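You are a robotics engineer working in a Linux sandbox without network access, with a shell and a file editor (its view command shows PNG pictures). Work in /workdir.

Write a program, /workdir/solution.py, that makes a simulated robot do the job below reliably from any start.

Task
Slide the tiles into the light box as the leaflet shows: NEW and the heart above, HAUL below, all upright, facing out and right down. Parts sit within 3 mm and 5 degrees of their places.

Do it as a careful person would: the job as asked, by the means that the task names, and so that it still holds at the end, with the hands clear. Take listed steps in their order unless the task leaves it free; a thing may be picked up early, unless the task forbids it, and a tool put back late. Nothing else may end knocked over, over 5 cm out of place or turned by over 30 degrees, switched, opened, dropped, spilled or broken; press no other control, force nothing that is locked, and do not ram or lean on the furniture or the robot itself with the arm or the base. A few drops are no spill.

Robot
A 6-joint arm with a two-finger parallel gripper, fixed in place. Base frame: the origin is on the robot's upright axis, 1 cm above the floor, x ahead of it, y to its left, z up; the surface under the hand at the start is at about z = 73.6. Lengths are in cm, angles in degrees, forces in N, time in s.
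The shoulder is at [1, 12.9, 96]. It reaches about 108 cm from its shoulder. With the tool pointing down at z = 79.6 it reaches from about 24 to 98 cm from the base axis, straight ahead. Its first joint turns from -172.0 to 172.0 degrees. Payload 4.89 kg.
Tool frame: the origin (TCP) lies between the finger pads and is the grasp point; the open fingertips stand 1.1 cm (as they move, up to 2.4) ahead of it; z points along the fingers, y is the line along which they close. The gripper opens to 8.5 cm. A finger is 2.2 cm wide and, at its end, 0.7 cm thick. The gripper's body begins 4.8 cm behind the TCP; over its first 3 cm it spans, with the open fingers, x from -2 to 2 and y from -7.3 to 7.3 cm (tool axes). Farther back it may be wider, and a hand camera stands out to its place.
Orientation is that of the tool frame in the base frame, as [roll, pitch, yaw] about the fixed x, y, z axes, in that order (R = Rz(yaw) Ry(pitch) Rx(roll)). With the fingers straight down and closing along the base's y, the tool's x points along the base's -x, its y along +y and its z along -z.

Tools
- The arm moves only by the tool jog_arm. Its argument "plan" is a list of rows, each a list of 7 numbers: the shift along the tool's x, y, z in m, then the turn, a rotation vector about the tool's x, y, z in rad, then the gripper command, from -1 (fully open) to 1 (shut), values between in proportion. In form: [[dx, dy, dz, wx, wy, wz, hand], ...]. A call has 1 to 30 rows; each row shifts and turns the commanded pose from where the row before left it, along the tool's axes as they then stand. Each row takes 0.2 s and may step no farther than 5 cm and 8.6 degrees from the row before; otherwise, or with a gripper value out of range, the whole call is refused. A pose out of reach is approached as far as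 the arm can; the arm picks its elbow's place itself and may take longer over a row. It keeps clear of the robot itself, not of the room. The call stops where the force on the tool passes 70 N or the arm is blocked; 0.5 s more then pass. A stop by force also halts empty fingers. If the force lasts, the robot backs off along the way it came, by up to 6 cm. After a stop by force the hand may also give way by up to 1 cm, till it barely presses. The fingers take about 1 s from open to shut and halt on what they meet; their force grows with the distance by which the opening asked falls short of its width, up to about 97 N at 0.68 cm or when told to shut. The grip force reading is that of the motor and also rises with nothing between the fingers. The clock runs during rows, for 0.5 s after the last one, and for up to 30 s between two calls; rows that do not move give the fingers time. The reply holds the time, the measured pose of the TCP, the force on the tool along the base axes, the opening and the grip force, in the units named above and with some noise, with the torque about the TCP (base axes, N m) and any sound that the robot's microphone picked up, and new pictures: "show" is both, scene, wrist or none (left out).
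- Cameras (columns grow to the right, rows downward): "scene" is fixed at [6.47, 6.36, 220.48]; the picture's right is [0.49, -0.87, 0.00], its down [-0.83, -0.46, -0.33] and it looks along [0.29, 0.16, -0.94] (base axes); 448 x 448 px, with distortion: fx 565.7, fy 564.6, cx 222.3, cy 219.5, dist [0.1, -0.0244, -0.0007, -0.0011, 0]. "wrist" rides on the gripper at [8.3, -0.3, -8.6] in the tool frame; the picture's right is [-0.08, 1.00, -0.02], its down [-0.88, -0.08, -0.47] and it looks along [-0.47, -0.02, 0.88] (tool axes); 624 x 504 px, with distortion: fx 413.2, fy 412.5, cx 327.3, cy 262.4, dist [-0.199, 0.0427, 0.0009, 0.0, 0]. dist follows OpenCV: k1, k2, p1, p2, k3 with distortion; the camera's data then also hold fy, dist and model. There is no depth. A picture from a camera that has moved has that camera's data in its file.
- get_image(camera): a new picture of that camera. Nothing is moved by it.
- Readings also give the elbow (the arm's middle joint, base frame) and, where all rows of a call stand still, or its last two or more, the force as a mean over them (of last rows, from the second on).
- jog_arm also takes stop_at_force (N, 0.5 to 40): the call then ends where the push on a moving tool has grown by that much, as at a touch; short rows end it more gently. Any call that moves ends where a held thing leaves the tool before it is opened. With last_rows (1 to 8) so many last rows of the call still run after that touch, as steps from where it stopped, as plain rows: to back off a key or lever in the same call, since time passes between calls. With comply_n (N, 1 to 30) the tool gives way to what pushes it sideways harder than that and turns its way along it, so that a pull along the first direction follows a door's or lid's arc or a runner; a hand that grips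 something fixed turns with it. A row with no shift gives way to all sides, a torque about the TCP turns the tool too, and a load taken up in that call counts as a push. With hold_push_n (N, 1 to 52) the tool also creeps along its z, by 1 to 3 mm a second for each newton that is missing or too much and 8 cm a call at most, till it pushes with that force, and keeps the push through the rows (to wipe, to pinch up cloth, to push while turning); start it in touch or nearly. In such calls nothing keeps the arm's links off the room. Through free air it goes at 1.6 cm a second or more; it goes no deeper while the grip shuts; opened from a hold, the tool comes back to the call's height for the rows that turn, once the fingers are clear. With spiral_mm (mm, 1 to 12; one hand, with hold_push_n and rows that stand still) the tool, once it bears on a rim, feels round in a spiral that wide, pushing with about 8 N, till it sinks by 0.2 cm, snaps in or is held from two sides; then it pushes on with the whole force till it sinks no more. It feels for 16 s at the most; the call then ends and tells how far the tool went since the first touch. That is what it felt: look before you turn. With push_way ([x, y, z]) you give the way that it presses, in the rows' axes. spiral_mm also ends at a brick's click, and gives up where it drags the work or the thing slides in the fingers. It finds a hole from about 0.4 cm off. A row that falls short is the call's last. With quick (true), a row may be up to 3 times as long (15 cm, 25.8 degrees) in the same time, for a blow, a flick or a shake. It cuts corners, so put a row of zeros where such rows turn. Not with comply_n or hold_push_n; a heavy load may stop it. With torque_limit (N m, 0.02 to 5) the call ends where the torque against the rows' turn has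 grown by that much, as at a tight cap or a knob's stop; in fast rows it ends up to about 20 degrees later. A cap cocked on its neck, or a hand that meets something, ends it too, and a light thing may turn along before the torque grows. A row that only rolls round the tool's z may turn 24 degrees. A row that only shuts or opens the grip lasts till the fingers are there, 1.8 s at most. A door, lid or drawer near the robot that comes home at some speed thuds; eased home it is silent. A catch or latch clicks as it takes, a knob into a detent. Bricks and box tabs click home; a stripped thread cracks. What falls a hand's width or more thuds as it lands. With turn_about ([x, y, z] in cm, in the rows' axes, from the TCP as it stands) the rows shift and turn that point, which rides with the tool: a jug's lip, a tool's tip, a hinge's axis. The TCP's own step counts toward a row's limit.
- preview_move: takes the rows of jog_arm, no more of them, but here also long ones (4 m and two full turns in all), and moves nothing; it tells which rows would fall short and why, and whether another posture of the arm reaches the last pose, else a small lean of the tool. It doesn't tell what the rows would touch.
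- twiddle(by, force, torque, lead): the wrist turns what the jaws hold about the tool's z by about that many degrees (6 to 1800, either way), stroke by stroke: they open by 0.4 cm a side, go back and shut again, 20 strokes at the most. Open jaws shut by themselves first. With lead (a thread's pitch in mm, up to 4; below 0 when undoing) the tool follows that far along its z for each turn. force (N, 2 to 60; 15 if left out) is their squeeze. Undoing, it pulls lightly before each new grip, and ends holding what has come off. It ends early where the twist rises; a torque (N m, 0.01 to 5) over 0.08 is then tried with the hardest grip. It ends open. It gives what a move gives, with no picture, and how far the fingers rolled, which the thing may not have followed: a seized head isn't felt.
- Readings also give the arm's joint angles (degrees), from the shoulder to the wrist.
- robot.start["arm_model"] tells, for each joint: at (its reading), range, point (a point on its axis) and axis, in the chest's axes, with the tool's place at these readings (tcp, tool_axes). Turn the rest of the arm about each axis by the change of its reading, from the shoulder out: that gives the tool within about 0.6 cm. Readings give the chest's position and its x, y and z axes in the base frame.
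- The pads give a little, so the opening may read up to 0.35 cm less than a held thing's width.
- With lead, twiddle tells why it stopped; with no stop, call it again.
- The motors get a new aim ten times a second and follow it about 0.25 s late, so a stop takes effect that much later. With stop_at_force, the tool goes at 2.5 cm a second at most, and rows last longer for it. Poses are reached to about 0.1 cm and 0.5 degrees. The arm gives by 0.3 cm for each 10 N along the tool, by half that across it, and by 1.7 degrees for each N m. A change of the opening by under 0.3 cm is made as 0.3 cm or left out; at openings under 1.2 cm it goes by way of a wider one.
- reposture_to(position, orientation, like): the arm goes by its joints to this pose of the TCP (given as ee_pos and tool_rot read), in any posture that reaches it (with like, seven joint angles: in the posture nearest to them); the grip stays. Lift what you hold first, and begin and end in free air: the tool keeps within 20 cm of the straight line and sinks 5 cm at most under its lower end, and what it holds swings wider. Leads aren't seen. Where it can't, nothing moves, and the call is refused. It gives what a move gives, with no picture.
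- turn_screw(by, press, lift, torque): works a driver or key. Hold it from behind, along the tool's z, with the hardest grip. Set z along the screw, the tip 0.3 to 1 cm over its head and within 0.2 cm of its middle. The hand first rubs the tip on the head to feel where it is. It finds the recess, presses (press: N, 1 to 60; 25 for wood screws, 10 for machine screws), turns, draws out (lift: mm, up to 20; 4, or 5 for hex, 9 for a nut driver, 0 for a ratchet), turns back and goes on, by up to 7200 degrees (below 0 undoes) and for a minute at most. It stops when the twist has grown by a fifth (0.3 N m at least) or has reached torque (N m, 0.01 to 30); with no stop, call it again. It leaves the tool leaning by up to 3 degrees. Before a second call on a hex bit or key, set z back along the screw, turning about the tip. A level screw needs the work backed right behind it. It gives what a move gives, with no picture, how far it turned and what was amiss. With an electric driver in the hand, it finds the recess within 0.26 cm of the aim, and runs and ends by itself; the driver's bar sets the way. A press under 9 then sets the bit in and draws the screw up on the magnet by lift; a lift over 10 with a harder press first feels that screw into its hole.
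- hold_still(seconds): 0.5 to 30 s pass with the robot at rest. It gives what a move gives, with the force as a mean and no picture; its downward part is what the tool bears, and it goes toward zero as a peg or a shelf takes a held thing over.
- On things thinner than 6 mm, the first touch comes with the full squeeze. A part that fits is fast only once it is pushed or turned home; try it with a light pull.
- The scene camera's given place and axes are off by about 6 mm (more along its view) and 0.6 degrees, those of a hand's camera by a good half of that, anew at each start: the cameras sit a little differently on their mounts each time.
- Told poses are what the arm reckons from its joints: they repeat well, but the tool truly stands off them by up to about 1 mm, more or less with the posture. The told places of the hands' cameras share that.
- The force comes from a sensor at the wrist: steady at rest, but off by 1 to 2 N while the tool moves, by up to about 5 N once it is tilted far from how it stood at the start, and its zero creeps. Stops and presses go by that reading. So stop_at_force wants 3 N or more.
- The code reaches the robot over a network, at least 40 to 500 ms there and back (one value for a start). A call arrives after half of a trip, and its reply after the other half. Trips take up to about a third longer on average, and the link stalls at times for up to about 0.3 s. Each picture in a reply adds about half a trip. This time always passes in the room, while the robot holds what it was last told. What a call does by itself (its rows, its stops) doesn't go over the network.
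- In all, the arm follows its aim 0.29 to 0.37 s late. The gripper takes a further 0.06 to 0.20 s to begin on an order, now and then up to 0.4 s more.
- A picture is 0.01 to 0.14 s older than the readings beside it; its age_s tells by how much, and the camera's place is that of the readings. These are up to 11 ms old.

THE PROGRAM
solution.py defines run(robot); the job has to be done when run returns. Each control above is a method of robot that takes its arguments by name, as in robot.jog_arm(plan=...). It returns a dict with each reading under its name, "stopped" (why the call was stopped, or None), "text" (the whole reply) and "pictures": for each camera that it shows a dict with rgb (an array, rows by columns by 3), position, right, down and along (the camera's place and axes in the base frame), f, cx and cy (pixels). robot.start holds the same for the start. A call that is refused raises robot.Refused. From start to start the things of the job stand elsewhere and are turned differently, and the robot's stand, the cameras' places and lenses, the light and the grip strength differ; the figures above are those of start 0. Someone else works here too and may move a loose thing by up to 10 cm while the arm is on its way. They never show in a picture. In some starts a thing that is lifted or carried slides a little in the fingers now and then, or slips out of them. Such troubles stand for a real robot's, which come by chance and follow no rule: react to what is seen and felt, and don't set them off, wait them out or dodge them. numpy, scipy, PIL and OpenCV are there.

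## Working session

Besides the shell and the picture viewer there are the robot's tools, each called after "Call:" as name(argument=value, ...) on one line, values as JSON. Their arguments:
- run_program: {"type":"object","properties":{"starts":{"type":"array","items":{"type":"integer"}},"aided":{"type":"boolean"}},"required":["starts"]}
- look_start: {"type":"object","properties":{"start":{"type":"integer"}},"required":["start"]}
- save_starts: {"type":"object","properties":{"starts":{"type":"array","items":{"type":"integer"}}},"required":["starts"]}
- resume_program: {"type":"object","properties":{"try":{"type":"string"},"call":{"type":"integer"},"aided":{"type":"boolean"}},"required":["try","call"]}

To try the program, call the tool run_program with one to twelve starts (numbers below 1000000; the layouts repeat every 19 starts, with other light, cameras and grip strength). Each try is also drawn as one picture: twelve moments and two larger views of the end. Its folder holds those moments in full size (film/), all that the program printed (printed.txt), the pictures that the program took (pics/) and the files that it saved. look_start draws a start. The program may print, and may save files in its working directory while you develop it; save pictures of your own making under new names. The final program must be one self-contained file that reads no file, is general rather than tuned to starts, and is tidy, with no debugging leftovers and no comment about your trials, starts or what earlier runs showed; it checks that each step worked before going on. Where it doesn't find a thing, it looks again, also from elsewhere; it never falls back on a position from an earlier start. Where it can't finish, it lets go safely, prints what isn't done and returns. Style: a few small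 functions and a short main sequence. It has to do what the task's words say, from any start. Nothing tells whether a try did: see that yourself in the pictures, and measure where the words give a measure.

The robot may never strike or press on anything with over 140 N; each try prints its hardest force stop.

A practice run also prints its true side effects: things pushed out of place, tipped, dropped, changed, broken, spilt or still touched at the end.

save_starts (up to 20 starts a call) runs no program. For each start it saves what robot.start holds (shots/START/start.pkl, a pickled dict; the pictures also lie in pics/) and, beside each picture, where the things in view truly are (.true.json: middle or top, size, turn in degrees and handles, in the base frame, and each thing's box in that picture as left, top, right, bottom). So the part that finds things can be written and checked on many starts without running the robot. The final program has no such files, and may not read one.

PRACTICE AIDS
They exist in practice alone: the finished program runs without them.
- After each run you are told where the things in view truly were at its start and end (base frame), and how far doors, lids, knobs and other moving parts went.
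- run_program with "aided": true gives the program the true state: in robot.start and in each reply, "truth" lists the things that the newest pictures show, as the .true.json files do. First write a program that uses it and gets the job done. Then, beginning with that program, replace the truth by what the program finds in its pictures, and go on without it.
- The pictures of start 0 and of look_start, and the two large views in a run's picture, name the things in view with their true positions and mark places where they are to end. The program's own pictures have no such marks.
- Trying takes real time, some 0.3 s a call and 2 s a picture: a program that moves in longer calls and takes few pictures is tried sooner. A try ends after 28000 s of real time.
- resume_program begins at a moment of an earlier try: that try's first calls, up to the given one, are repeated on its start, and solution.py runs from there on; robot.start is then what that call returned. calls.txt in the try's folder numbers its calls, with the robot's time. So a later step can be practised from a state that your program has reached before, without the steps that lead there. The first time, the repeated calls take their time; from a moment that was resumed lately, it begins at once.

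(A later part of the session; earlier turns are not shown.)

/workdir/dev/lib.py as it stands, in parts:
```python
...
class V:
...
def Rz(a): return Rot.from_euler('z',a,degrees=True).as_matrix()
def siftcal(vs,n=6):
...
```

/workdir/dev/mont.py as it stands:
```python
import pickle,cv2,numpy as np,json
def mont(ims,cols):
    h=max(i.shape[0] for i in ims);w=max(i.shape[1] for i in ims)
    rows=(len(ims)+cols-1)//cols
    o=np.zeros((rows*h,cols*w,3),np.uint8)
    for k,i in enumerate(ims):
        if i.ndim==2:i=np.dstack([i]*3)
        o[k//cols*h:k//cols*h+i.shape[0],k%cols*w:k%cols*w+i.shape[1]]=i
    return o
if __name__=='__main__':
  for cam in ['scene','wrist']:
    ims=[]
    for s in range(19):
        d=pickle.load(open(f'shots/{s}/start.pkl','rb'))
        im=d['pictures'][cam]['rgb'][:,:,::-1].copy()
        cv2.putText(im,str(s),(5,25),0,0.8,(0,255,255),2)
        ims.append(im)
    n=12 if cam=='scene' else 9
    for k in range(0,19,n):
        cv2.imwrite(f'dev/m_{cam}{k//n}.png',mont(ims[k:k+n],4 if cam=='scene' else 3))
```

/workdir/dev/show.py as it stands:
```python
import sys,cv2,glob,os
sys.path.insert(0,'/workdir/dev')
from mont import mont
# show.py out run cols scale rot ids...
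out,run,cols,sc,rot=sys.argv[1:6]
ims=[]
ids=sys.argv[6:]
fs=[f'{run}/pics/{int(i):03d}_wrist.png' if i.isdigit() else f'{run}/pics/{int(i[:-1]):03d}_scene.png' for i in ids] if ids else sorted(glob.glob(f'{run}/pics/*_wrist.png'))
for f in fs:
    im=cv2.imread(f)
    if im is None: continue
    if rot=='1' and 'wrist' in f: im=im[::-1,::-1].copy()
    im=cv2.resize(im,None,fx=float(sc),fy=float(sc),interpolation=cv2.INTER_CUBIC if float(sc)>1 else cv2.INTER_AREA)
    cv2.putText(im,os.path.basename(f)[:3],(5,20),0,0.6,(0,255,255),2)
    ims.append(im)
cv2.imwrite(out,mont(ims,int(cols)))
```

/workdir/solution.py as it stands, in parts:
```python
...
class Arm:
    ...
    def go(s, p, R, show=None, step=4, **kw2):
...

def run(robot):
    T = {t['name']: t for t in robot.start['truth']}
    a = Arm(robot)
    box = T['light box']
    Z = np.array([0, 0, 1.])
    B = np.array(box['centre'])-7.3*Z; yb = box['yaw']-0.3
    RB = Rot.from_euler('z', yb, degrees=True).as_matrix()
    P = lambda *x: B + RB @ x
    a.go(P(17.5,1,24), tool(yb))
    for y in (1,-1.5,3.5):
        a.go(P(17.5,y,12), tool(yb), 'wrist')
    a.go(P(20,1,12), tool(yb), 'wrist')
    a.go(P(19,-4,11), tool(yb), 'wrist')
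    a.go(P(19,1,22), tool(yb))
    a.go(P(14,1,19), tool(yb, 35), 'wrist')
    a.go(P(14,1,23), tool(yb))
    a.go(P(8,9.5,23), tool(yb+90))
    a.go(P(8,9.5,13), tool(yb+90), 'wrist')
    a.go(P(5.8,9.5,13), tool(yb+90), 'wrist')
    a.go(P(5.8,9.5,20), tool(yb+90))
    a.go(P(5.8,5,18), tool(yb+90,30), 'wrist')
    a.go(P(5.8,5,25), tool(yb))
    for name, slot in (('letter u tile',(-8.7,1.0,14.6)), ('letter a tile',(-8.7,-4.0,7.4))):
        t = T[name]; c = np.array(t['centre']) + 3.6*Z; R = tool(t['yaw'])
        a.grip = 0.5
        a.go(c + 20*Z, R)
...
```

Call:
run_program(starts=[0], aided=true)

```text
start 0: the program ran to its end; ended at 87 s after 42 calls; force stops 0; side effects: none; picture: runs/005_start0/film.png
truly, at the start (base frame, cm): light box middle [50.0, 36.2, 81.7], turned -35.0 degrees; letter n tile middle [86.4, 5.2, 78.0], turned 136.0 degrees; letter e tile middle [80.7, 10.8, 78.0], turned -44.0 degrees; letter w tile middle [99.1, 6.7, 78.0], turned 136.0 degrees; heart tile middle [39.1, 50.6, 78.0], turned -28.0 degrees; letter h tile middle [29.7, 63.7, 78.0], turned -44.0 degrees; letter a tile middle [23.7, 57.6, 78.0], turned -44.0 degrees; letter u tile middle [29.4, 52.0, 78.0], turned -44.0 degrees; letter l tile middle [86.0, 15.6, 78.0], turned -52.0 degrees; pink backdrop board middle [63.5, 36.8, 74.7], turned -44.0 degrees; white carton right bottom flap middle [53.1, 34.6, 147.5], turned to -0.0 degrees (shut 90.0, open 0.0); white carton back bottom flap middle [52.2, 34.9, 148.3], turned to 0.0 degrees (shut 90.0, open 0.0); title sign leaflet middle [47.2, 63.0, 87.7], turned -44.0 degrees; letter o tile middle [35.4, 58.1, 78.0], turned -44.0 degrees; white carton front bottom flap middle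 [39.1, 47.8, 147.2], turned to 0.0 degrees (shut 90.0, open 0.0)
truly, at the end (base frame, cm): light box middle [50.0, 36.2, 81.7], turned -35.0 degrees; letter n tile middle [86.4, 5.2, 78.0], turned 136.0 degrees; letter e tile middle [80.7, 10.8, 78.0], turned -44.0 degrees; letter w tile middle [99.1, 6.7, 78.0], turned 136.0 degrees; heart tile middle [39.1, 50.6, 78.0], turned -28.0 degrees; letter h tile middle [29.7, 63.7, 78.0], turned -44.0 degrees; letter a tile middle [40.7, 38.0, 80.2], turned -35.0 degrees; letter u tile middle [43.6, 42.0, 87.4], turned -35.0 degrees; letter l tile middle [86.0, 15.6, 78.0], turned -52.0 degrees; pink backdrop board middle [63.5, 36.8, 74.7], turned -44.0 degrees; letter o tile middle [35.4, 58.1, 78.0], turned -44.0 degrees; title sign leaflet middle [47.2, 63.0, 87.7], turned -44.0 degrees
truly, parts that move: white carton right bottom flap turns from 90 (shut) to 0 (open) degrees: -0 at the start, -0 to -0 on the way, -0 at the end; white carton back bottom flap turns from 90 (shut) to 0 (open) degrees: 0 at the start, 0 to 0 on the way, 0 at the end; white carton front bottom flap turns from 90 (shut) to 0 (open) degrees: 0 at the start, 0 to 0 on the way, 0 at the end
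 91.8 49.1 {}
go [43.48 42.04 96.7 ] [-0.01 -0.02  0.02] [-0.2 -0.2  0.2] None [0.8, -0.6, 0.2] 0.27 91.1 50.6 {}
go [43.48 42.04 96.3 ] [ 0.   -0.04  0.29] [-0.3  0.  -0.3] stopped in row 3: the force on the tool changed by as much as was asked; the commanded pose now lies on the row's line, as far along as the tool got [0.7, -0.6, -0.4] 0.27 91.1 51.9 {'stopped in row 3': "the force on the tool changed by as much as was asked; the commanded pose now lies on the row's line, as far along as the tool got"}
go [43.48 42.   96.59] [-0.01  0.01  0.  ] [-0.3 -0.   0.2] None [0.1, -0.2, -0.2] 0.27 90.8 53.3 {}
go [43.48 42.   96.59] [-0.01  0.01 -0.02] [ 0.2  0.2 -0.3] None [0.1, -0.3, -0.1] 1.27 0.0 55.0 {}
go [ 43.48  42.04 101.4 ] [-0.02 -0.   -0.03] [ 0.2 -0.2  0.1] None [0.3, -0.2, -0.5] 1.27 0.0 56.9 {}
go [ 23.7  57.6 101.6] [0.04 0.02 0.04] [-0.1  0.1  0. ] None [0.8, -0.4, -0.4] 2.13 0.1 59.7 {}
go [23.7 57.6 86.6] [ 0.02  0.05 -0.04] [-0.1  0.1  0. ] None [0.4, -0.3, 0.3] 2.13 0.1 61.7 {}
go [23.7 57.6 82.5] [ 0.06 -0.02  0.03] [-0.1  0.1  0. ] None [0.5, -0.6, -0.1] 2.08 0.0 63.7 {}
go [23.7 57.6 82.5] [-0.03 -0.05  0.02] [-0.  -0.4 -0. ] None [1.1, 0.2, 0.3] 0.27 85.4 65.3 {}
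go [ 23.7  57.6 101.6] [0.05 0.03 0.  ] [ 0.2  0.3 -0.1] None [0.2, -0.2, -0.3] 0.27 91.1 67.7 {}
go [ 40.59  37.96 101.4 ] [-0.07 -0.1   0.03] [-0.1 -0.1  0.1] None [0.2, 0.1, -0.3] 0.27 90.7 70.4 {}
go [40.59 37.96 90.9 ] [0.   0.07 0.05] [-0.1 -0.1  0.1] None [0.2, -0.2, 0.1] 0.27 90.3 72.4 {}
go [40.59 37.96 89.9 ] [-0.03 -0.04 -0.05] [-0.1 -0.1  0.1] None [0.4, -0.3, 0.0] 0.27 91.1 74.2 {}
go [40.59 37.96 89.5 ] [ 0.08 -0.05  0.16] [ 0.3 -0.2  0.1] stopped in row 3: the force on the tool changed by as much as was asked; the commanded pose now lies on the row's line, as far along as the tool got [0.5, -0.6, 0.0] 0.27 91.2 75.7 {'stopped in row 3': "the force on the tool changed by as much as was asked; the commanded pose now lies on the row's line, as far along as the tool got"}
go [40.67 37.91 89.66] [ 0.02 -0.02  0.01] [0.1 0.2 0.1] None [1.2, -0.8, 0.0] 0.27 91.2 77.2 {}
go [40.67 37.91 89.66] [ 0.01 -0.02  0.01] [-0.3 -0.   0.1] None [0.3, -0.1, -0.3] 1.27 0.7 78.8 {}
go [ 40.59  37.96 101.4 ] [-0.06  0.08 -0.01] [ 0.2 -0.3  0.1] None [0.3, -0.5, -0.7] 1.27 0.0 80.9 {}
go [ 41.33  23.96 101.4 ] [ 0.08  0.   -0.03] [-0.33 -0.1  -0.2 ] None [0.6, 0.0, 0.1] 1.27 0.5 84.7 {}
go [38.99 29.3  93.4 ] [-0.04 -0.02  0.02] [ 0.03 -0.    0.09] None [0.8, 0.1, 0.9] 1.27 0.1 86.7 {}
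```

```bash
cd /workdir; ls runs/005_start0/pics | grep png | tr '\n' ' '; python3 dev/show.py dev/a.png runs/005_start0 3 1 1 2 3 4 5 6 8 11 12 14; python3 dev/show.py dev/b.png runs/005_start0 3 1 1 17 18 19 20 22 26 34 41 42
```

```text
000_scene.png 000_wrist.png 002_wrist.png 003_wrist.png 005_wrist.png 006_wrist.png 007_wrist.png 010_wrist.png 014_wrist.png 016_wrist.png 018_wrist.png 023_wrist.png 024_wrist.png 025_wrist.png 027_wrist.png 028_wrist.png 029_wrist.png 034_scene.png 034_wrist.png 035_scene.png 035_wrist.png 036_wrist.png 038_wrist.png 040_wrist.png 041_wrist.png 042_wrist.png 044_wrist.png 045_wrist.png 049_scene.png 049_wrist.png 050_scene.png 050_wrist.png 051_wrist.png 052_wrist.png 054_wrist.png [ WARN:0@0.036] global loadsave.cpp:275 findDecoder imread_('runs/005_start0/pics/004_wrist.png'): can't open/read file: check file path/integrity
[ WARN:0@0.059] global loadsave.cpp:275 findDecoder imread_('runs/005_start0/pics/008_wrist.png'): can't open/read file: check file path/integrity
[ WARN:0@0.059] global loadsave.cpp:275 findDecoder imread_('runs/005_start0/pics/011_wrist.png'): can't open/read file: check file path/integrity
[ WARN:0@0.059] global loadsave.cpp:275 findDecoder imread_('runs/005_start0/pics/012_wrist.png'): can't open/read file: check file path/integrity
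[ WARN:0@0.011] global loadsave.cpp:275 findDecoder imread_('runs/005_start0/pics/017_wrist.png'): can't open/read file: check file path/integrity
[ WARN:0@0.024] global loadsave.cpp:275 findDecoder imread_('runs/005_start0/pics/019_wrist.png'): can't open/read file: check file path/integrity
[ WARN:0@0.024] global loadsave.cpp:275 findDecoder imread_('runs/005_start0/pics/020_wrist.png'): can't open/read file: check file path/integrity
[ WARN:0@0.024] global loadsave.cpp:275 findDecoder imread_('runs/005_start0/pics/022_wrist.png'): can't open/read file: check file path/integrity
[ WARN:0@0.024] global loadsave.cpp:275 findDecoder imread_('runs/005_start0/pics/026_wrist.png'): can't open/read file: check file path/integrity
```

View /workdir/dev/a.png

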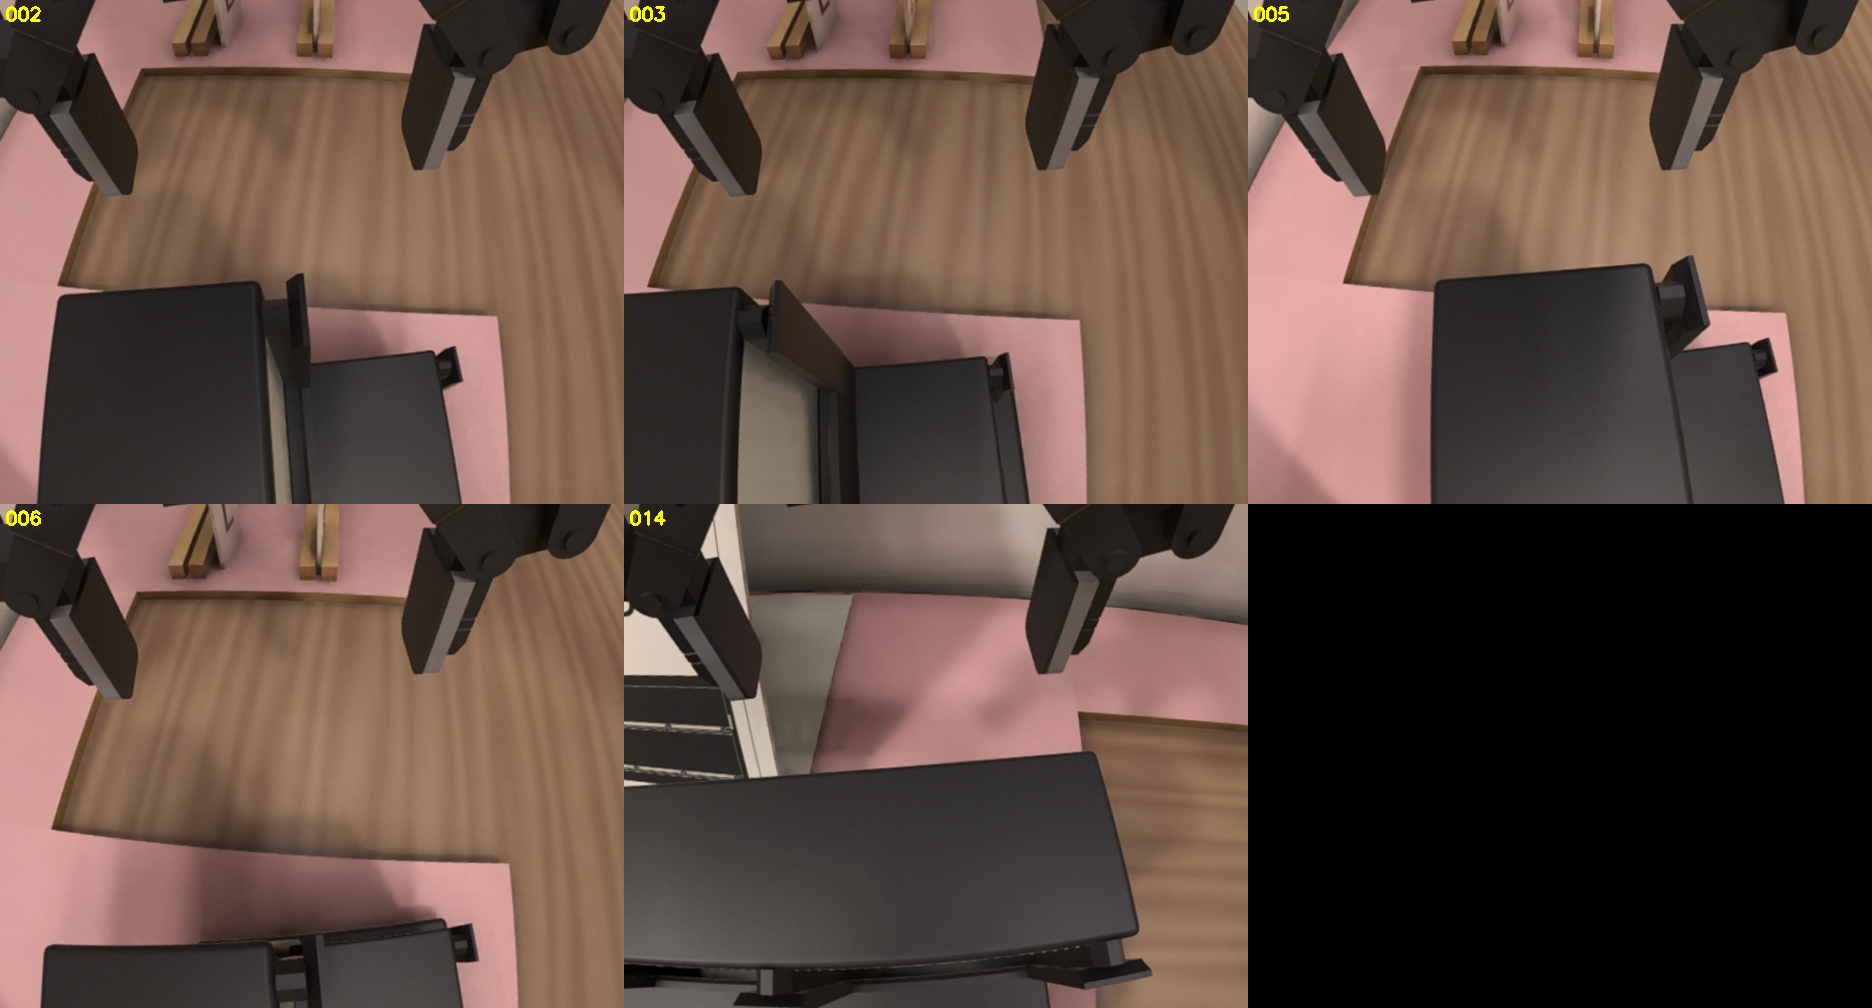

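View /workdir/dev/b.png

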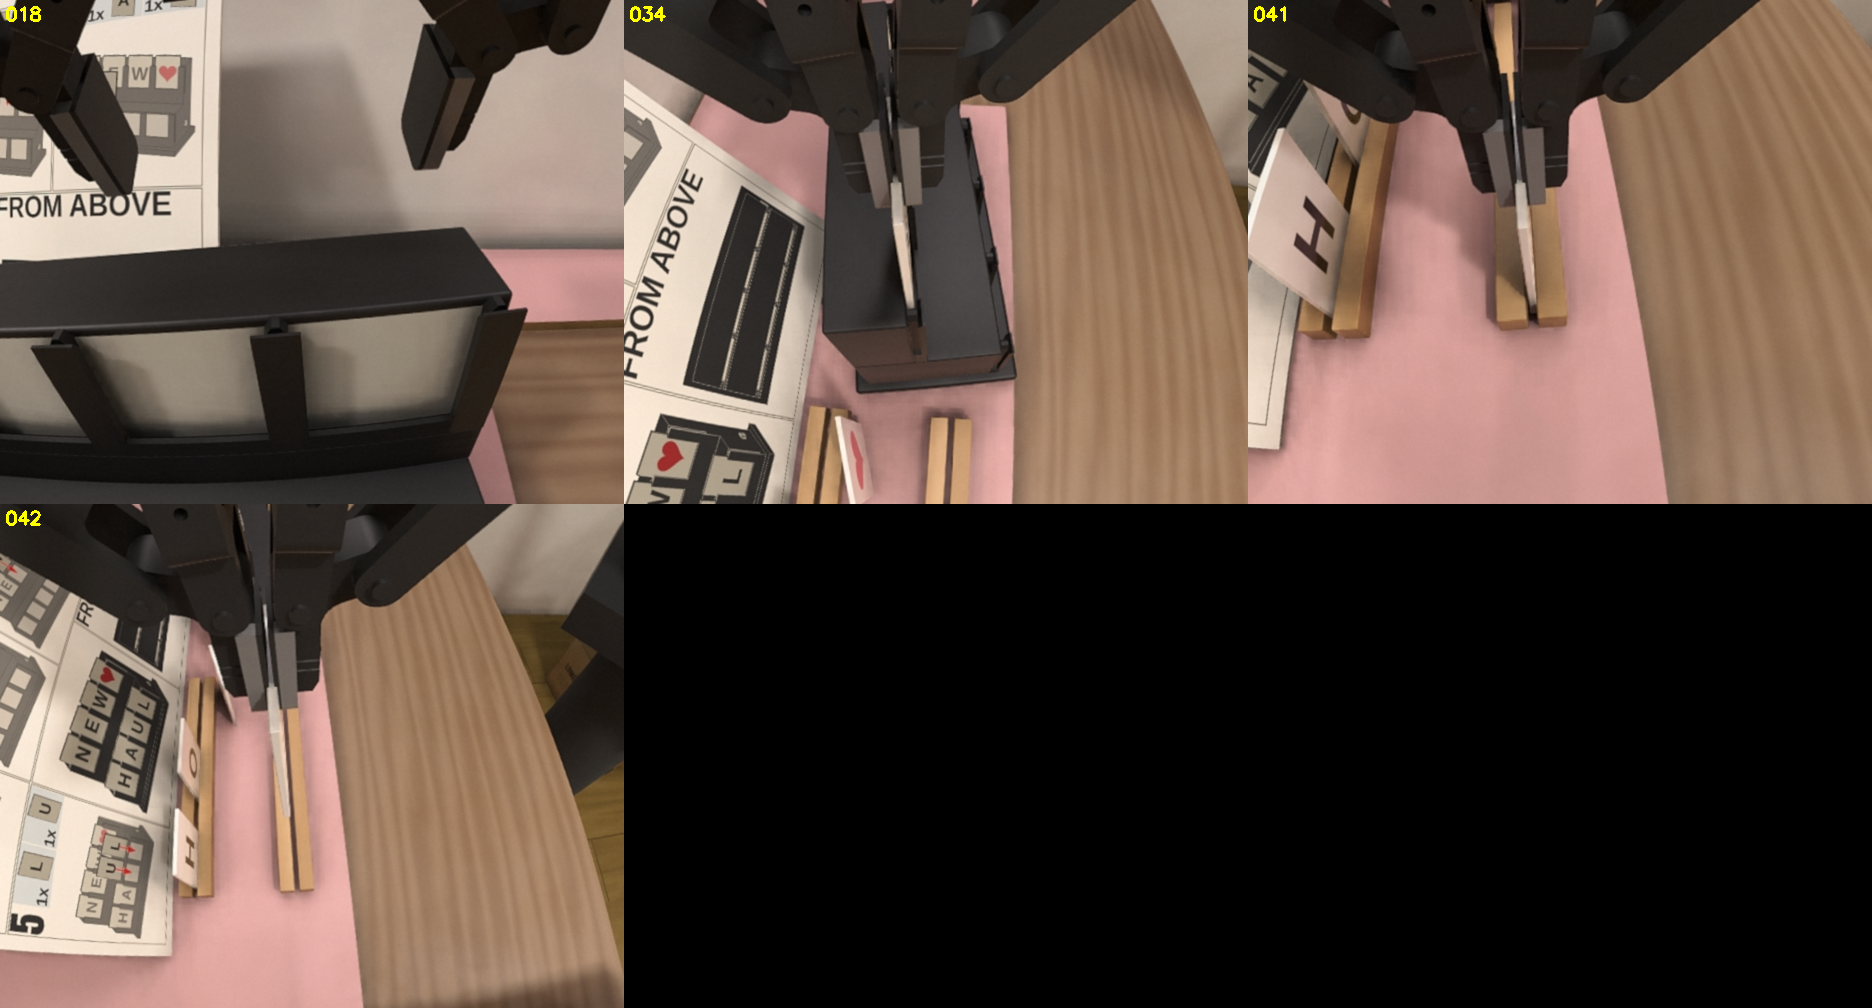

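```bash
cd /workdir/dev; cat > t2.py <<'E'
from lib import *
L=pickle.load(open('../runs/005_start0/log.pkl','rb'))
vs=[V(r) for r in L if r['pictures']]
crops=[(0,230,255),(1,90,255),(2,380,240),(3,230,404),(6,430,404),(7,250,404),(8,220,290),(8,450,270)]
ims=[]
for i,x,y in crops:
    im=vs[i].rgb[::-1,::-1,::-1][y:y+100,x:x+100]
    im=np.clip((im/255.)**.6*400,0,255).astype(np.uint8)
    ims.append(cv2.resize(im,None,fx=4,fy=4,interpolation=cv2.INTER_CUBIC))
cv2.imwrite('a.png',mont(ims,4))
E
python3 t2.py; cat ../runs/005_start0/calls.txt | tail -3; cd ..; python3 dev/show.py dev/b.png runs/005_start0 2 1 1 10 49 52 54
```

```text
40 80.9 s jog_arm
41 84.7 s jog_arm
42 86.7 s jog_arm
```

View /workdir/dev/a.png

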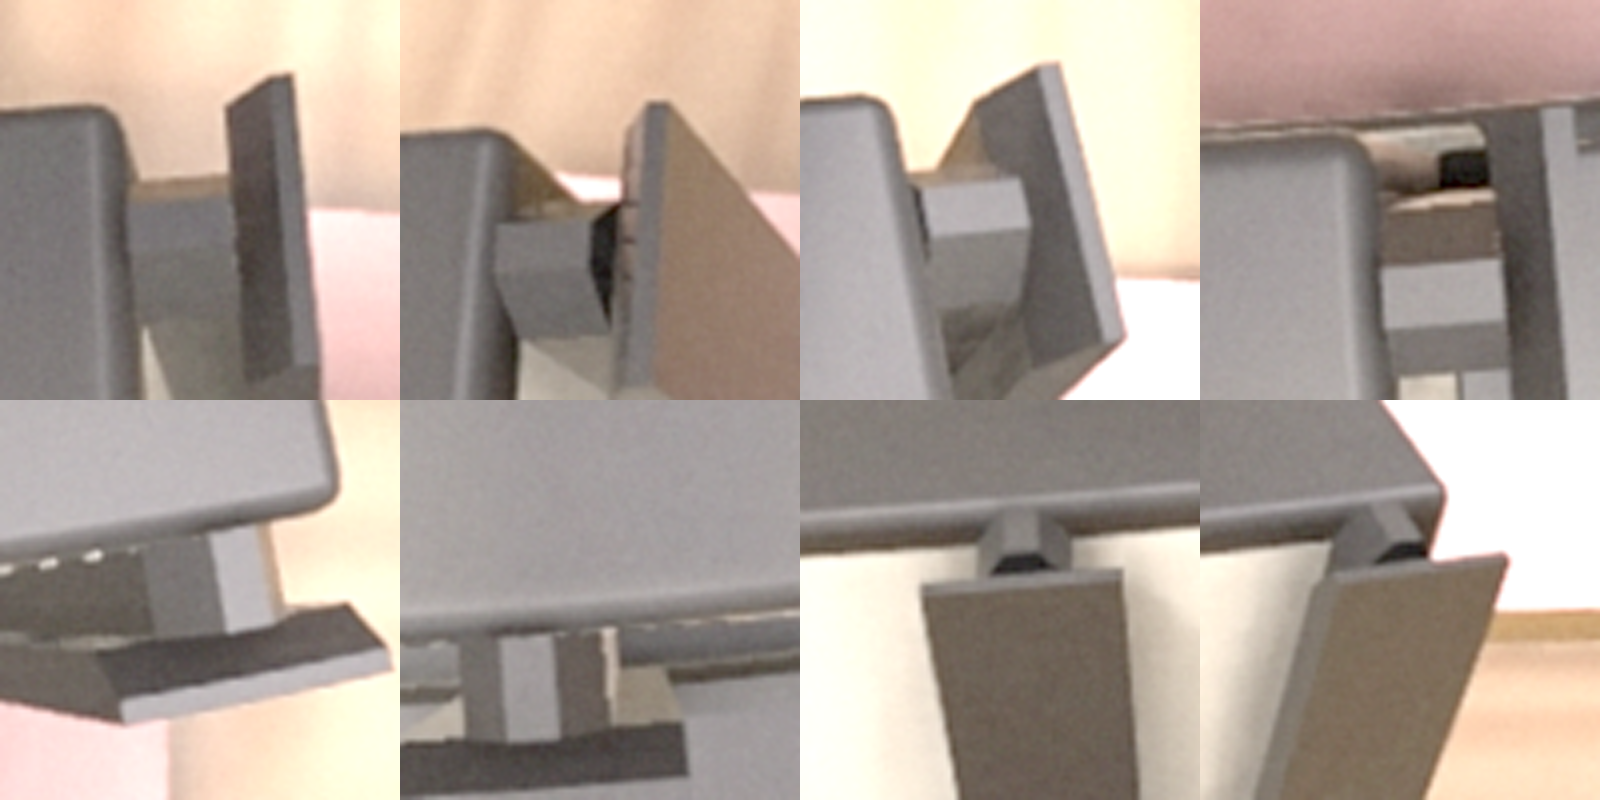

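View /workdir/dev/b.png

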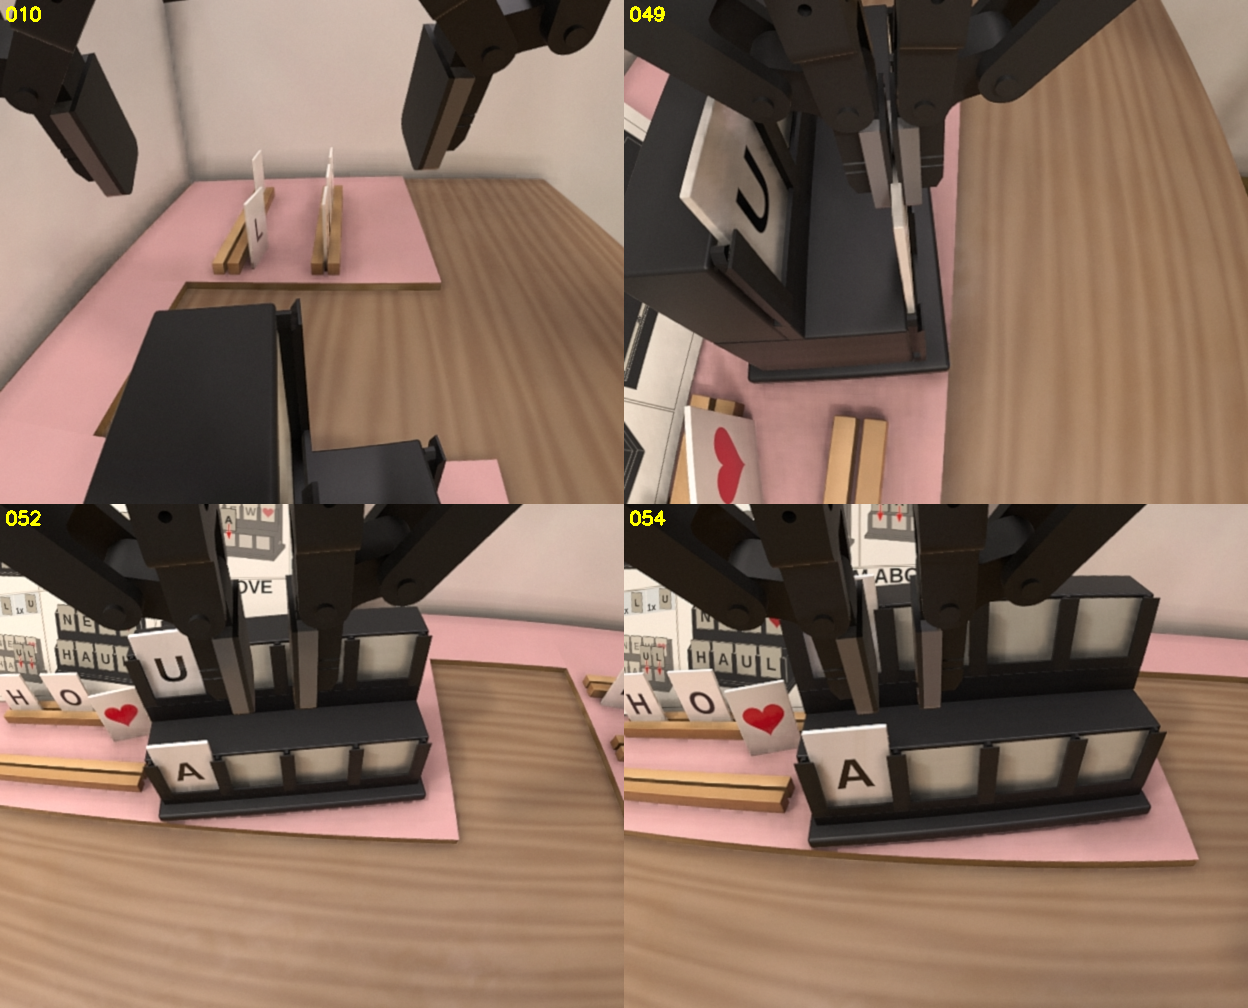

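```bash
cd /workdir/dev; cat >> t2.py <<'E'
L3=pickle.load(open('../runs/003_start0/log.pkl','rb'))
v3=[V(r) for r in L3 if r['pictures']]
m=siftcal(v3[:14]+vs[:12]+vs[-3:],10); np.save('m0.npy',m)
for v in vs: v.set(m)
B=np.array([50,36.2,74.4]);R=Rz(-35.3)
def T(name,**k):
    obs=[]
    for a,(x,y) in k.items():
        j=int(a[1:]);i,cx,cy=crops[j]
        obs.append((vs[i],np.array([623-(cx+(x-j%4*400+.5)/4-.5),503-(cy+(y-j//4*400+.5)/4-.5)])))
    P,e=tri(obs);print(name,np.round(R.T@(P-B),3),np.abs(e).max())
T('flange outer right top',c0=(293,73),c1=(668,102),c2=(1058,63),c3=(1570,107),c4=(393,670),c7=(1508,560))
T('flange inner right top',c0=(274,74),c1=(647,102),c2=(1036,65),c3=(1540,110),c4=(386,648))
T('flange outer left top',c0=(316,364),c1=(655,386),c2=(1125,340),c4=(122,723),c7=(1338,588))
T('flange inner right low',c0=(225,106),c2=(974,102),c3=(1480,122),c4=(348,603))
T('stem flat left front',c0=(237,244),c1=(589,250),c2=(1030,228),c3=(1506,321),c4=(227,634))
T('stem flat right front',c0=(232,194),c1=(590,218),c2=(1022,179),c3=(1502,259),c4=(280,624))
T('stem flat left back',c0=(133,252),c1=(497,257),c2=(932,235),c3=(1385,331),c4=(207,532))
T('stem low left front',c0=(238,316),c1=(607,334),c2=(1021,302),c3=(1508,366),c4=(157,640))
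T('rail3 stem flat left front',c5=(503,738),c6=(1003,555))
T('rail3 stem flat right front',c5=(558,738),c6=(1038,554))
E
python3 t2.py
```

```text
6072 0.2037567709903034 [ 0.068  0.065 -0.14 ] [ 0.216  0.183 -0.104] [ 1.38664884e-03 -6.01759191e-01 -1.07295316e+00  4.39453127e-05]
flange outer right top [12.005  0.503 14.616] 3.4
flange inner right top [12.003  0.597 14.629] 3.5
flange outer left top [10.809  0.499 14.579] 3.2
flange inner right low [11.999  0.798 14.324] 3.6
stem flat left front [11.306  0.789 14.66 ] 4.2
stem flat right front [11.501  0.789 14.674] 3.3
stem flat left back [11.307  1.198 14.653] 3.8
stem low left front [11.095  0.802 14.358] 3.8
rail3 stem flat left front [ 5.536  0.761 14.629] 0.9
rail3 stem flat right front [ 5.749  0.745 14.63 ] 0.7
```

```bash
cd /workdir; python3 - <<'E'
s=open('solution.py').read()
s=s[:s.index('def run(robot)')]
open('dev/head.py','w').write(s)
s+='''
def run(robot):
    a = Arm(robot)
    a.go(np.array([42,25,100.]), tool(0))
    log=[]
    def pr(tag,r):
        log.append(r); print(tag, r['t'], r['ee_pos'], r['tool_rot'], r['wrist_force'], r['gripper_width'], r['finger_force'])
    for k in range(4): pr('hold', robot.hold_still(seconds=1))
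    for k in range(5): pr('zero', robot.jog_arm(plan=[[0,0,0,0,0,0,-1]]*2, show='wrist'))
    for k in range(8): pr('x.03', robot.jog_arm(plan=[[-.0003,0,0,0,0,0,-1]], show='wrist'))
    for k in range(4): pr('hold', robot.hold_still(seconds=.5))
    for k in range(8): pr('z+-', robot.jog_arm(plan=[[0,0,.01*(-1)**k,0,0,0,-1]]*2+[[0,0,0,0,0,0,-1]]*(k//2), show='wrist')); pr('   hold', robot.hold_still(seconds=.5))
    for k in range(8): pr('z.2', robot.jog_arm(plan=[[0,0,.002,0,0,0,-1]]+[[0,0,0,0,0,0,-1]]*2, stop_at_force=5))
    for k in range(4): pr('comply', robot.jog_arm(plan=[[0,0,.002,0,0,0,-1]]*5+[[0,0,0,0,0,0,-1]]*2, comply_n=2))
    for k in range(6): pr('y+-', robot.jog_arm(plan=[[0,.03*(-1)**k,0,0,0,0,-1]]*4+[[0,0,0,0,0,0,-1]]*2, show='wrist')); pr('   zero', robot.jog_arm(plan=[[0,0,0,0,0,0,-1]], show='wrist'))
    for g in (0,.5,.7,.8,.85,1,.85): pr('g%s'%g, robot.jog_arm(plan=[[0,0,0,0,0,0,g]], show='wrist'))
    pickle.dump(log, open('log.pkl', 'wb'))
'''
open('solution.py','w').write(s)
E
cd dev; cat > kin.py <<'E'
from lib import *
class Kin:
    def __init__(s,st):
        m=st['arm_model']; k=[i for i,r in enumerate(m['range']) if r[1]>r[0]]
        c=np.array(st['chest position'])
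        s.at=np.array(m['at'])[k]; s.rng=np.array(m['range'])[k]; s.pt=np.array(m['point'])[k]+c; s.ax=np.array(m['axis'])[k]
        s.tcp=np.array(m['tcp'])+c; s.R=np.array(m['tool_axes']).T
    def fk(s,q):
        R=np.eye(3);t=np.zeros(3);P=[];A=[]
        for p,a,d in zip(s.pt,s.ax,np.radians(q-s.at)):
            P.append(R@p+t);A.append(R@a);Q=cv2.Rodrigues(a*d)[0];t=t+R@(p-Q@p);R=R@Q
        return R@s.tcp+t,R@s.R,np.array(P),np.array(A)
    def ik(s,p,R):
        q=s.at.copy()
        for i in range(60):
            x,Q,P,A=s.fk(q);e=np.r_[(p-x)/30,Rot.from_matrix(R@Q.T).as_rotvec()]
            if np.abs(e).max()<1e-4: return q
            J=np.c_[np.cross(A,x-P)/30,A].T
            d=np.degrees(np.linalg.solve(J.T@J+1e-4*np.eye(6),J.T@e));q=q+d*min(1,20/np.abs(d).max());q[2]=max(q[2],2)
def tool(yaw,tilt=0): return Rz(yaw)@Rot.from_euler('y',-tilt,degrees=True).as_matrix()@np.diag([-1.,1,-1])
if __name__=='__main__':
  for s in range(19):
    K=Kin(pickle.load(open(f'../shots/{s}/start.pkl','rb')))
    for t in json.load(open(f'../shots/{s}/pics/000_scene.true.json'))['things']:
        if 'tile' in t['name'] and np.hypot(*t['centre'][:2])>93:
            out=[]
            for tilt in range(0,41,5):
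                R=tool((t['yaw']+135)%180-135,tilt);c=np.array(t['centre'])+[0,0,4.5]
                q=K.ik(c+[0,0,3],R);out.append(None if q is None else int(q[2]))
            print(s,t['centre'],t['yaw'],out)
E
python3 kin.py
```

```text
0 [99.1, 6.7, 78.0] 136.0 [None, None, 18, 28, 34, 40, 44, 47, 49]
1 [96.5, -9.6, 78.5] -53.0 [12, 25, 33, 39, 44, 49, 52, 55, 57]
2 [93.0, 23.2, 78.2] 141.0 [21, 29, 36, 41, 45, 49, 52, 54, 56]
3 [93.7, 6.0, 79.3] -49.0 [32, 39, 44, 48, 52, 55, 58, 61, 63]
4 [97.2, 25.4, 79.0] -36.0 [None, None, None, 15, 25, 31, 36, 39, 42]
4 [85.5, 38.4, 79.0] 140.0 [31, 36, 39, 43, 46, 48, 50, 52, 54]
5 [97.9, 14.5, 78.7] -45.0 [None, None, 17, 26, 32, 37, 41, 44, 46]
6 [103.1, 8.0, 79.6] 135.0 [None, None, None, None, None, 11, 21, 27, 31]
7 [101.5, 1.8, 78.4] -50.0 [None, None, None, None, 19, 27, 32, 36, 39]
9 [95.0, 6.4, 79.3] 126.0 [25, 32, 37, 42, 46, 49, 52, 54, 56]
10 [90.2, 27.0, 78.4] 141.0 [31, 37, 42, 46, 49, 53, 55, 57, 59]
10 [102.6, 16.1, 78.4] 143.0 [None, None, None, None, None, 12, 22, 28, 32]
11 [92.1, 16.5, 79.5] -48.0 [34, 39, 43, 47, 51, 53, 56, 58, 60]
11 [101.3, 3.4, 79.5] -41.0 [None, None, None, 14, 25, 33, 38, 42, 45]
14 [100.2, -2.3, 78.6] 133.0 [None, None, 9, 23, 31, 37, 41, 45, 48]
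15 [98.3, 15.8, 80.0] -39.0 [None, None, 12, 24, 31, 37, 41, 45, 48]
16 [97.2, -1.9, 78.9] 127.0 [7, 22, 30, 36, 41, 45, 49, 52, 54]
17 [88.8, 35.6, 78.1] 138.0 [21, 27, 32, 36, 39, 42, 45, 47, 48]
17 [100.7, 25.0, 78.1] -42.0 [None, None, None, None, None, None, None, 15, 20]
```

Call:
run_program(starts=[0], aided=true)

```text
start 0: the program ran to its end; ended at 105 s after 69 calls; force stops 0; side effects: none; picture: runs/006_start0/film.png
truly, at the start (base frame, cm): light box middle [50.0, 36.2, 81.7], turned -35.0 degrees; letter n tile middle [86.4, 5.2, 78.0], turned 136.0 degrees; letter e tile middle [80.7, 10.8, 78.0], turned -44.0 degrees; letter w tile middle [99.1, 6.7, 78.0], turned 136.0 degrees; heart tile middle [39.1, 50.6, 78.0], turned -28.0 degrees; letter h tile middle [29.7, 63.7, 78.0], turned -44.0 degrees; letter a tile middle [23.7, 57.6, 78.0], turned -44.0 degrees; letter u tile middle [29.4, 52.0, 78.0], turned -44.0 degrees; letter l tile middle [86.0, 15.6, 78.0], turned -52.0 degrees; pink backdrop board middle [63.5, 36.8, 74.7], turned -44.0 degrees; white carton right bottom flap middle [53.1, 34.6, 147.5], turned to -0.0 degrees (shut 90.0, open 0.0); white carton back bottom flap middle [52.2, 34.9, 148.3], turned to 0.0 degrees (shut 90.0, open 0.0); title sign leaflet middle [47.2, 63.0, 87.7], turned -44.0 degrees; letter o tile middle [35.4, 58.1, 78.0], turned -44.0 degrees; white carton front bottom flap middle [39.1, 47.8, 147.2], turned to 0.0 degrees (shut 90.0, open 0.0)
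truly, at the end (base frame, cm): light box middle [50.0, 36.2, 81.7], turned -35.0 degrees; letter n tile middle [86.4, 5.2, 78.0], turned 136.0 degrees; letter e tile middle [80.7, 10.8, 78.0], turned -44.0 degrees; letter w tile middle [99.1, 6.7, 78.0], turned 136.0 degrees; heart tile middle [39.1, 50.6, 78.0], turned -28.0 degrees; letter h tile middle [29.7, 63.7, 78.0], turned -44.0 degrees; letter a tile middle [23.7, 57.6, 78.0], turned -44.0 degrees; letter u tile middle [29.4, 52.0, 78.0], turned -44.0 degrees; letter l tile middle [86.0, 15.6, 78.0], turned -52.0 degrees; pink backdrop board middle [63.5, 36.8, 74.7], turned -44.0 degrees; letter o tile middle [35.4, 58.1, 78.0], turned -44.0 degrees; title sign leaflet middle [47.2, 63.0, 87.7], turned -44.0 degrees
truly, parts that move: white carton right bottom flap turns from 90 (shut) to 0 (open) degrees: -0 at the start, -0 to -0 on the way, -0 at the end; white carton back bottom flap turns from 90 (shut) to 0 (open) degrees: 0 at the start, 0 to 0 on the way, 0 at the end; white carton front bottom flap turns from 90 (shut) to 0 (open) degrees: 0 at the start, 0 to 0 on the way, 0 at the end
0, -180.0] [0.3, -0.2, -0.5] 8.53 0.1
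z.2 54.7 [42.25, 25.08, 99.76] [180.0, 0.0, -180.0] [0.7, -0.4, -0.1] 8.53 0.0
z.2 56.1 [42.24, 25.06, 99.58] [180.0, 0.0, -180.0] [0.2, -0.4, 0.0] 8.53 0.1
z.2 57.6 [42.23, 25.08, 99.36] [180.0, 0.0, -180.0] [0.3, -0.5, 0.0] 8.53 0.0
z.2 59.0 [42.24, 25.08, 99.16] [180.0, 0.0, -180.0] [0.5, -0.6, 0.0] 8.53 0.0
z.2 60.5 [42.23, 25.06, 98.97] [180.0, 0.0, -180.0] [0.1, 0.1, 0.2] 8.53 0.1
z.2 62.0 [42.24, 25.07, 98.77] [180.0, 0.0, -180.0] [0.4, -0.1, 0.3] 8.53 0.1
z.2 63.4 [42.24, 25.08, 98.57] [180.0, 0.0, -180.0] [0.5, -0.3, 0.0] 8.53 0.1
z.2 64.9 [42.25, 25.08, 98.38] [180.0, 0.0, -180.0] [0.3, -0.4, 0.0] 8.53 0.1
comply 67.1 [42.23, 25.09, 97.38] [180.0, 0.0, -180.0] [0.5, -0.2, 0.4] 8.53 0.0
comply 69.4 [42.28, 25.1, 96.4] [180.0, 0.0, -180.0] [0.2, -0.1, 0.2] 8.53 0.1
comply 71.6 [42.26, 25.1, 95.37] [180.0, 0.0, -180.0] [0.6, -0.4, 0.1] 8.53 0.1
comply 73.9 [42.24, 25.04, 94.42] [180.0, 0.0, -180.0] [0.4, -0.2, -0.2] 8.53 0.0
y+- 75.9 [42.28, 37.07, 94.39] [180.0, 0.1, -180.0] [0.5, -0.6, -0.3] 8.53 0.0
   zero 77.1 [42.28, 37.06, 94.38] [180.0, 0.1, -180.0] [0.4, -0.7, -0.4] 8.53 0.1
y+- 79.3 [42.27, 25.05, 94.38] [180.0, 0.0, -180.0] [0.3, 0.2, -0.1] 8.53 0.2
   zero 80.5 [42.27, 25.06, 94.38] [180.0, 0.0, -180.0] [0.4, 0.2, 0.0] 8.53 0.1
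y+- 82.6 [42.23, 37.03, 94.4] [180.0, 0.0, -180.0] [0.6, -0.5, -0.2] 8.53 0.1
   zero 83.8 [42.23, 37.01, 94.4] [180.0, 0.1, -180.0] [0.7, -0.2, -0.2] 8.53 0.1
y+- 86.0 [42.24, 25.05, 94.36] [180.0, 0.0, -180.0] [0.4, 0.2, -0.1] 8.53 0.1
   zero 87.1 [42.24, 25.06, 94.37] [180.0, 0.0, -180.0] [0.3, 0.2, -0.3] 8.53 0.1
y+- 89.3 [42.27, 37.08, 94.4] [180.0, 0.0, -180.0] [0.4, -0.5, 0.0] 8.53 0.0
   zero 90.5 [42.28, 37.07, 94.4] [180.0, 0.1, -180.0] [0.4, -0.4, -0.3] 8.53 0.1
y+- 92.6 [42.24, 25.06, 94.37] [180.0, 0.0, -180.0] [0.6, 0.1, -0.5] 8.53 0.1
   zero 93.8 [42.24, 25.07, 94.37] [180.0, 0.0, -180.0] [0.6, 0.0, -0.4] 8.53 0.1
g0 95.6 [42.24, 25.07, 94.37] [180.0, 0.0, -180.0] [0.6, 0.1, -0.2] 4.29 0.0
g0.5 97.3 [42.24, 25.07, 94.37] [180.0, 0.0, -180.0] [0.9, -0.1, -0.3] 2.16 0.1
g0.7 98.7 [42.24, 25.07, 94.37] [180.0, 0.0, -180.0] [0.5, 0.1, -0.2] 1.27 0.0
g0.8 100.1 [42.24, 25.07, 94.37] [180.0, 0.0, -180.0] [0.8, 0.2, -0.4] 0.76 0.0
g0.85 101.3 [42.24, 25.07, 94.37] [180.0, 0.0, -180.0] [0.5, 0.0, -0.3] 0.76 0.1
g1 102.6 [42.24, 25.07, 94.37] [180.0, 0.0, -180.0] [0.6, 0.2, -0.3] 0.0 76.5
g0.85 104.7 [42.24, 25.07, 94.37] [180.0, 0.0, -180.0] [0.7, 0.1, -0.2] 0.59 0.0
```

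```bash
cd /workdir; head -39 runs/006_start0/printed.txt | cut -c1-70
```

```text
go [ 42.  25. 100.] [-0.01  0.02 -0.02] [-0.  -0.1 -0. ] None [0.6, -0
hold 3.9 [41.99, 25.02, 99.98] [180.0, 0.0, -180.0] [0.4, -0.1, -0.3] 
hold 5.6 [41.99, 25.02, 99.97] [180.0, 0.0, -180.0] [0.3, -0.2, -0.2] 
hold 7.3 [41.99, 25.02, 99.97] [180.0, 0.0, -180.0] [0.3, -0.1, -0.3] 
hold 9.0 [41.99, 25.02, 99.98] [180.0, 0.0, -180.0] [0.5, -0.2, -0.1] 
zero 10.3 [41.99, 25.02, 99.98] [180.0, 0.0, -180.0] [0.3, 0.0, -0.2] 
zero 11.7 [41.99, 25.02, 99.98] [180.0, 0.0, -180.0] [0.2, -0.1, 0.0] 
zero 13.0 [41.99, 25.02, 99.97] [180.0, 0.0, -180.0] [0.4, -0.3, -0.1]
zero 14.4 [41.99, 25.02, 99.97] [180.0, 0.0, -180.0] [0.4, -0.1, -0.1]
zero 15.8 [41.99, 25.02, 99.97] [180.0, 0.0, -180.0] [0.3, -0.2, -0.2]
x.03 16.9 [41.99, 25.02, 99.97] [180.0, 0.0, -180.0] [0.4, -0.2, -0.2]
x.03 18.1 [42.08, 25.06, 99.97] [180.0, 0.0, -180.0] [0.1, -0.4, -0.4]
x.03 19.3 [42.08, 25.06, 99.97] [180.0, 0.0, -180.0] [0.1, -0.3, -0.2]
x.03 20.5 [42.08, 25.06, 99.97] [180.0, 0.0, -180.0] [0.4, -0.3, -0.4]
x.03 21.6 [42.19, 25.04, 99.97] [180.0, 0.0, -180.0] [-0.1, -0.1, -0.1
x.03 22.8 [42.18, 25.04, 99.98] [180.0, 0.1, -180.0] [0.0, -0.2, -0.2]
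x.03 24.0 [42.18, 25.05, 99.97] [180.0, 0.0, -180.0] [-0.1, -0.1, -0.3
x.03 25.2 [42.18, 25.04, 99.97] [180.0, 0.0, -180.0] [-0.2, -0.1, 0.0]
hold 26.5 [42.18, 25.04, 99.97] [180.0, 0.0, -180.0] [0.1, -0.2, -0.2]
hold 27.7 [42.18, 25.04, 99.97] [180.0, 0.0, -180.0] [-0.1, 0.0, -0.3]
hold 28.9 [42.18, 25.04, 99.97] [180.0, 0.0, -180.0] [0.1, 0.0, -0.2] 
hold 30.1 [42.18, 25.04, 99.97] [180.0, 0.0, -180.0] [0.1, -0.2, -0.1]
z+- 31.4 [42.25, 25.08, 97.99] [180.0, 0.0, -180.0] [0.3, -0.4, 0.1] 8
   hold 32.7 [42.24, 25.08, 98.0] [180.0, 0.1, -180.0] [0.4, -0.4, 0.2
z+- 34.0 [42.23, 25.09, 100.03] [180.0, 0.1, -180.0] [0.5, 0.1, -0.2] 
   hold 35.3 [42.23, 25.09, 100.01] [180.0, 0.0, -180.0] [0.4, 0.1, -0
z+- 36.8 [42.22, 25.08, 97.94] [180.0, 0.0, -180.0] [0.6, -0.1, -0.1] 
   hold 38.1 [42.22, 25.08, 97.95] [180.0, 0.0, -180.0] [0.4, 0.1, -0.
z+- 39.5 [42.21, 25.03, 99.99] [180.0, 0.1, -180.0] [0.4, 0.2, -0.6] 8
   hold 40.9 [42.21, 25.03, 99.98] [180.0, 0.0, -180.0] [0.2, 0.1, -0.
z+- 42.5 [42.19, 25.07, 97.99] [180.0, 0.0, -180.0] [0.4, -0.1, 0.2] 8
   hold 43.9 [42.19, 25.07, 97.99] [180.0, 0.0, -180.0] [0.3, -0.1, 0.
z+- 45.5 [42.19, 25.05, 99.99] [180.0, 0.1, -180.0] [0.2, 0.0, -0.4] 8
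   hold 46.9 [42.19, 25.05, 99.98] [180.0, 0.0, -180.0] [0.2, -0.3, -0
z+- 48.7 [42.27, 25.08, 97.98] [180.0, 0.0, -180.0] [0.2, -0.1, 0.0] 8
   hold 50.0 [42.27, 25.08, 97.98] [180.0, 0.0, -180.0] [0.2, 0.0, 0.1
z+- 51.9 [42.23, 25.07, 99.98] [180.0, 0.0, -180.0] [0.4, -0.1, -0.8] 
   hold 53.2 [42.23, 25.07, 99.98] [180.0, 0.0, -180.0] [0.3, -0.2, -0
z.2 54.7 [42.25, 25.08, 99.76] [180.0, 0.0, -180.0] [0.7, -0.4, -0.1] 
```

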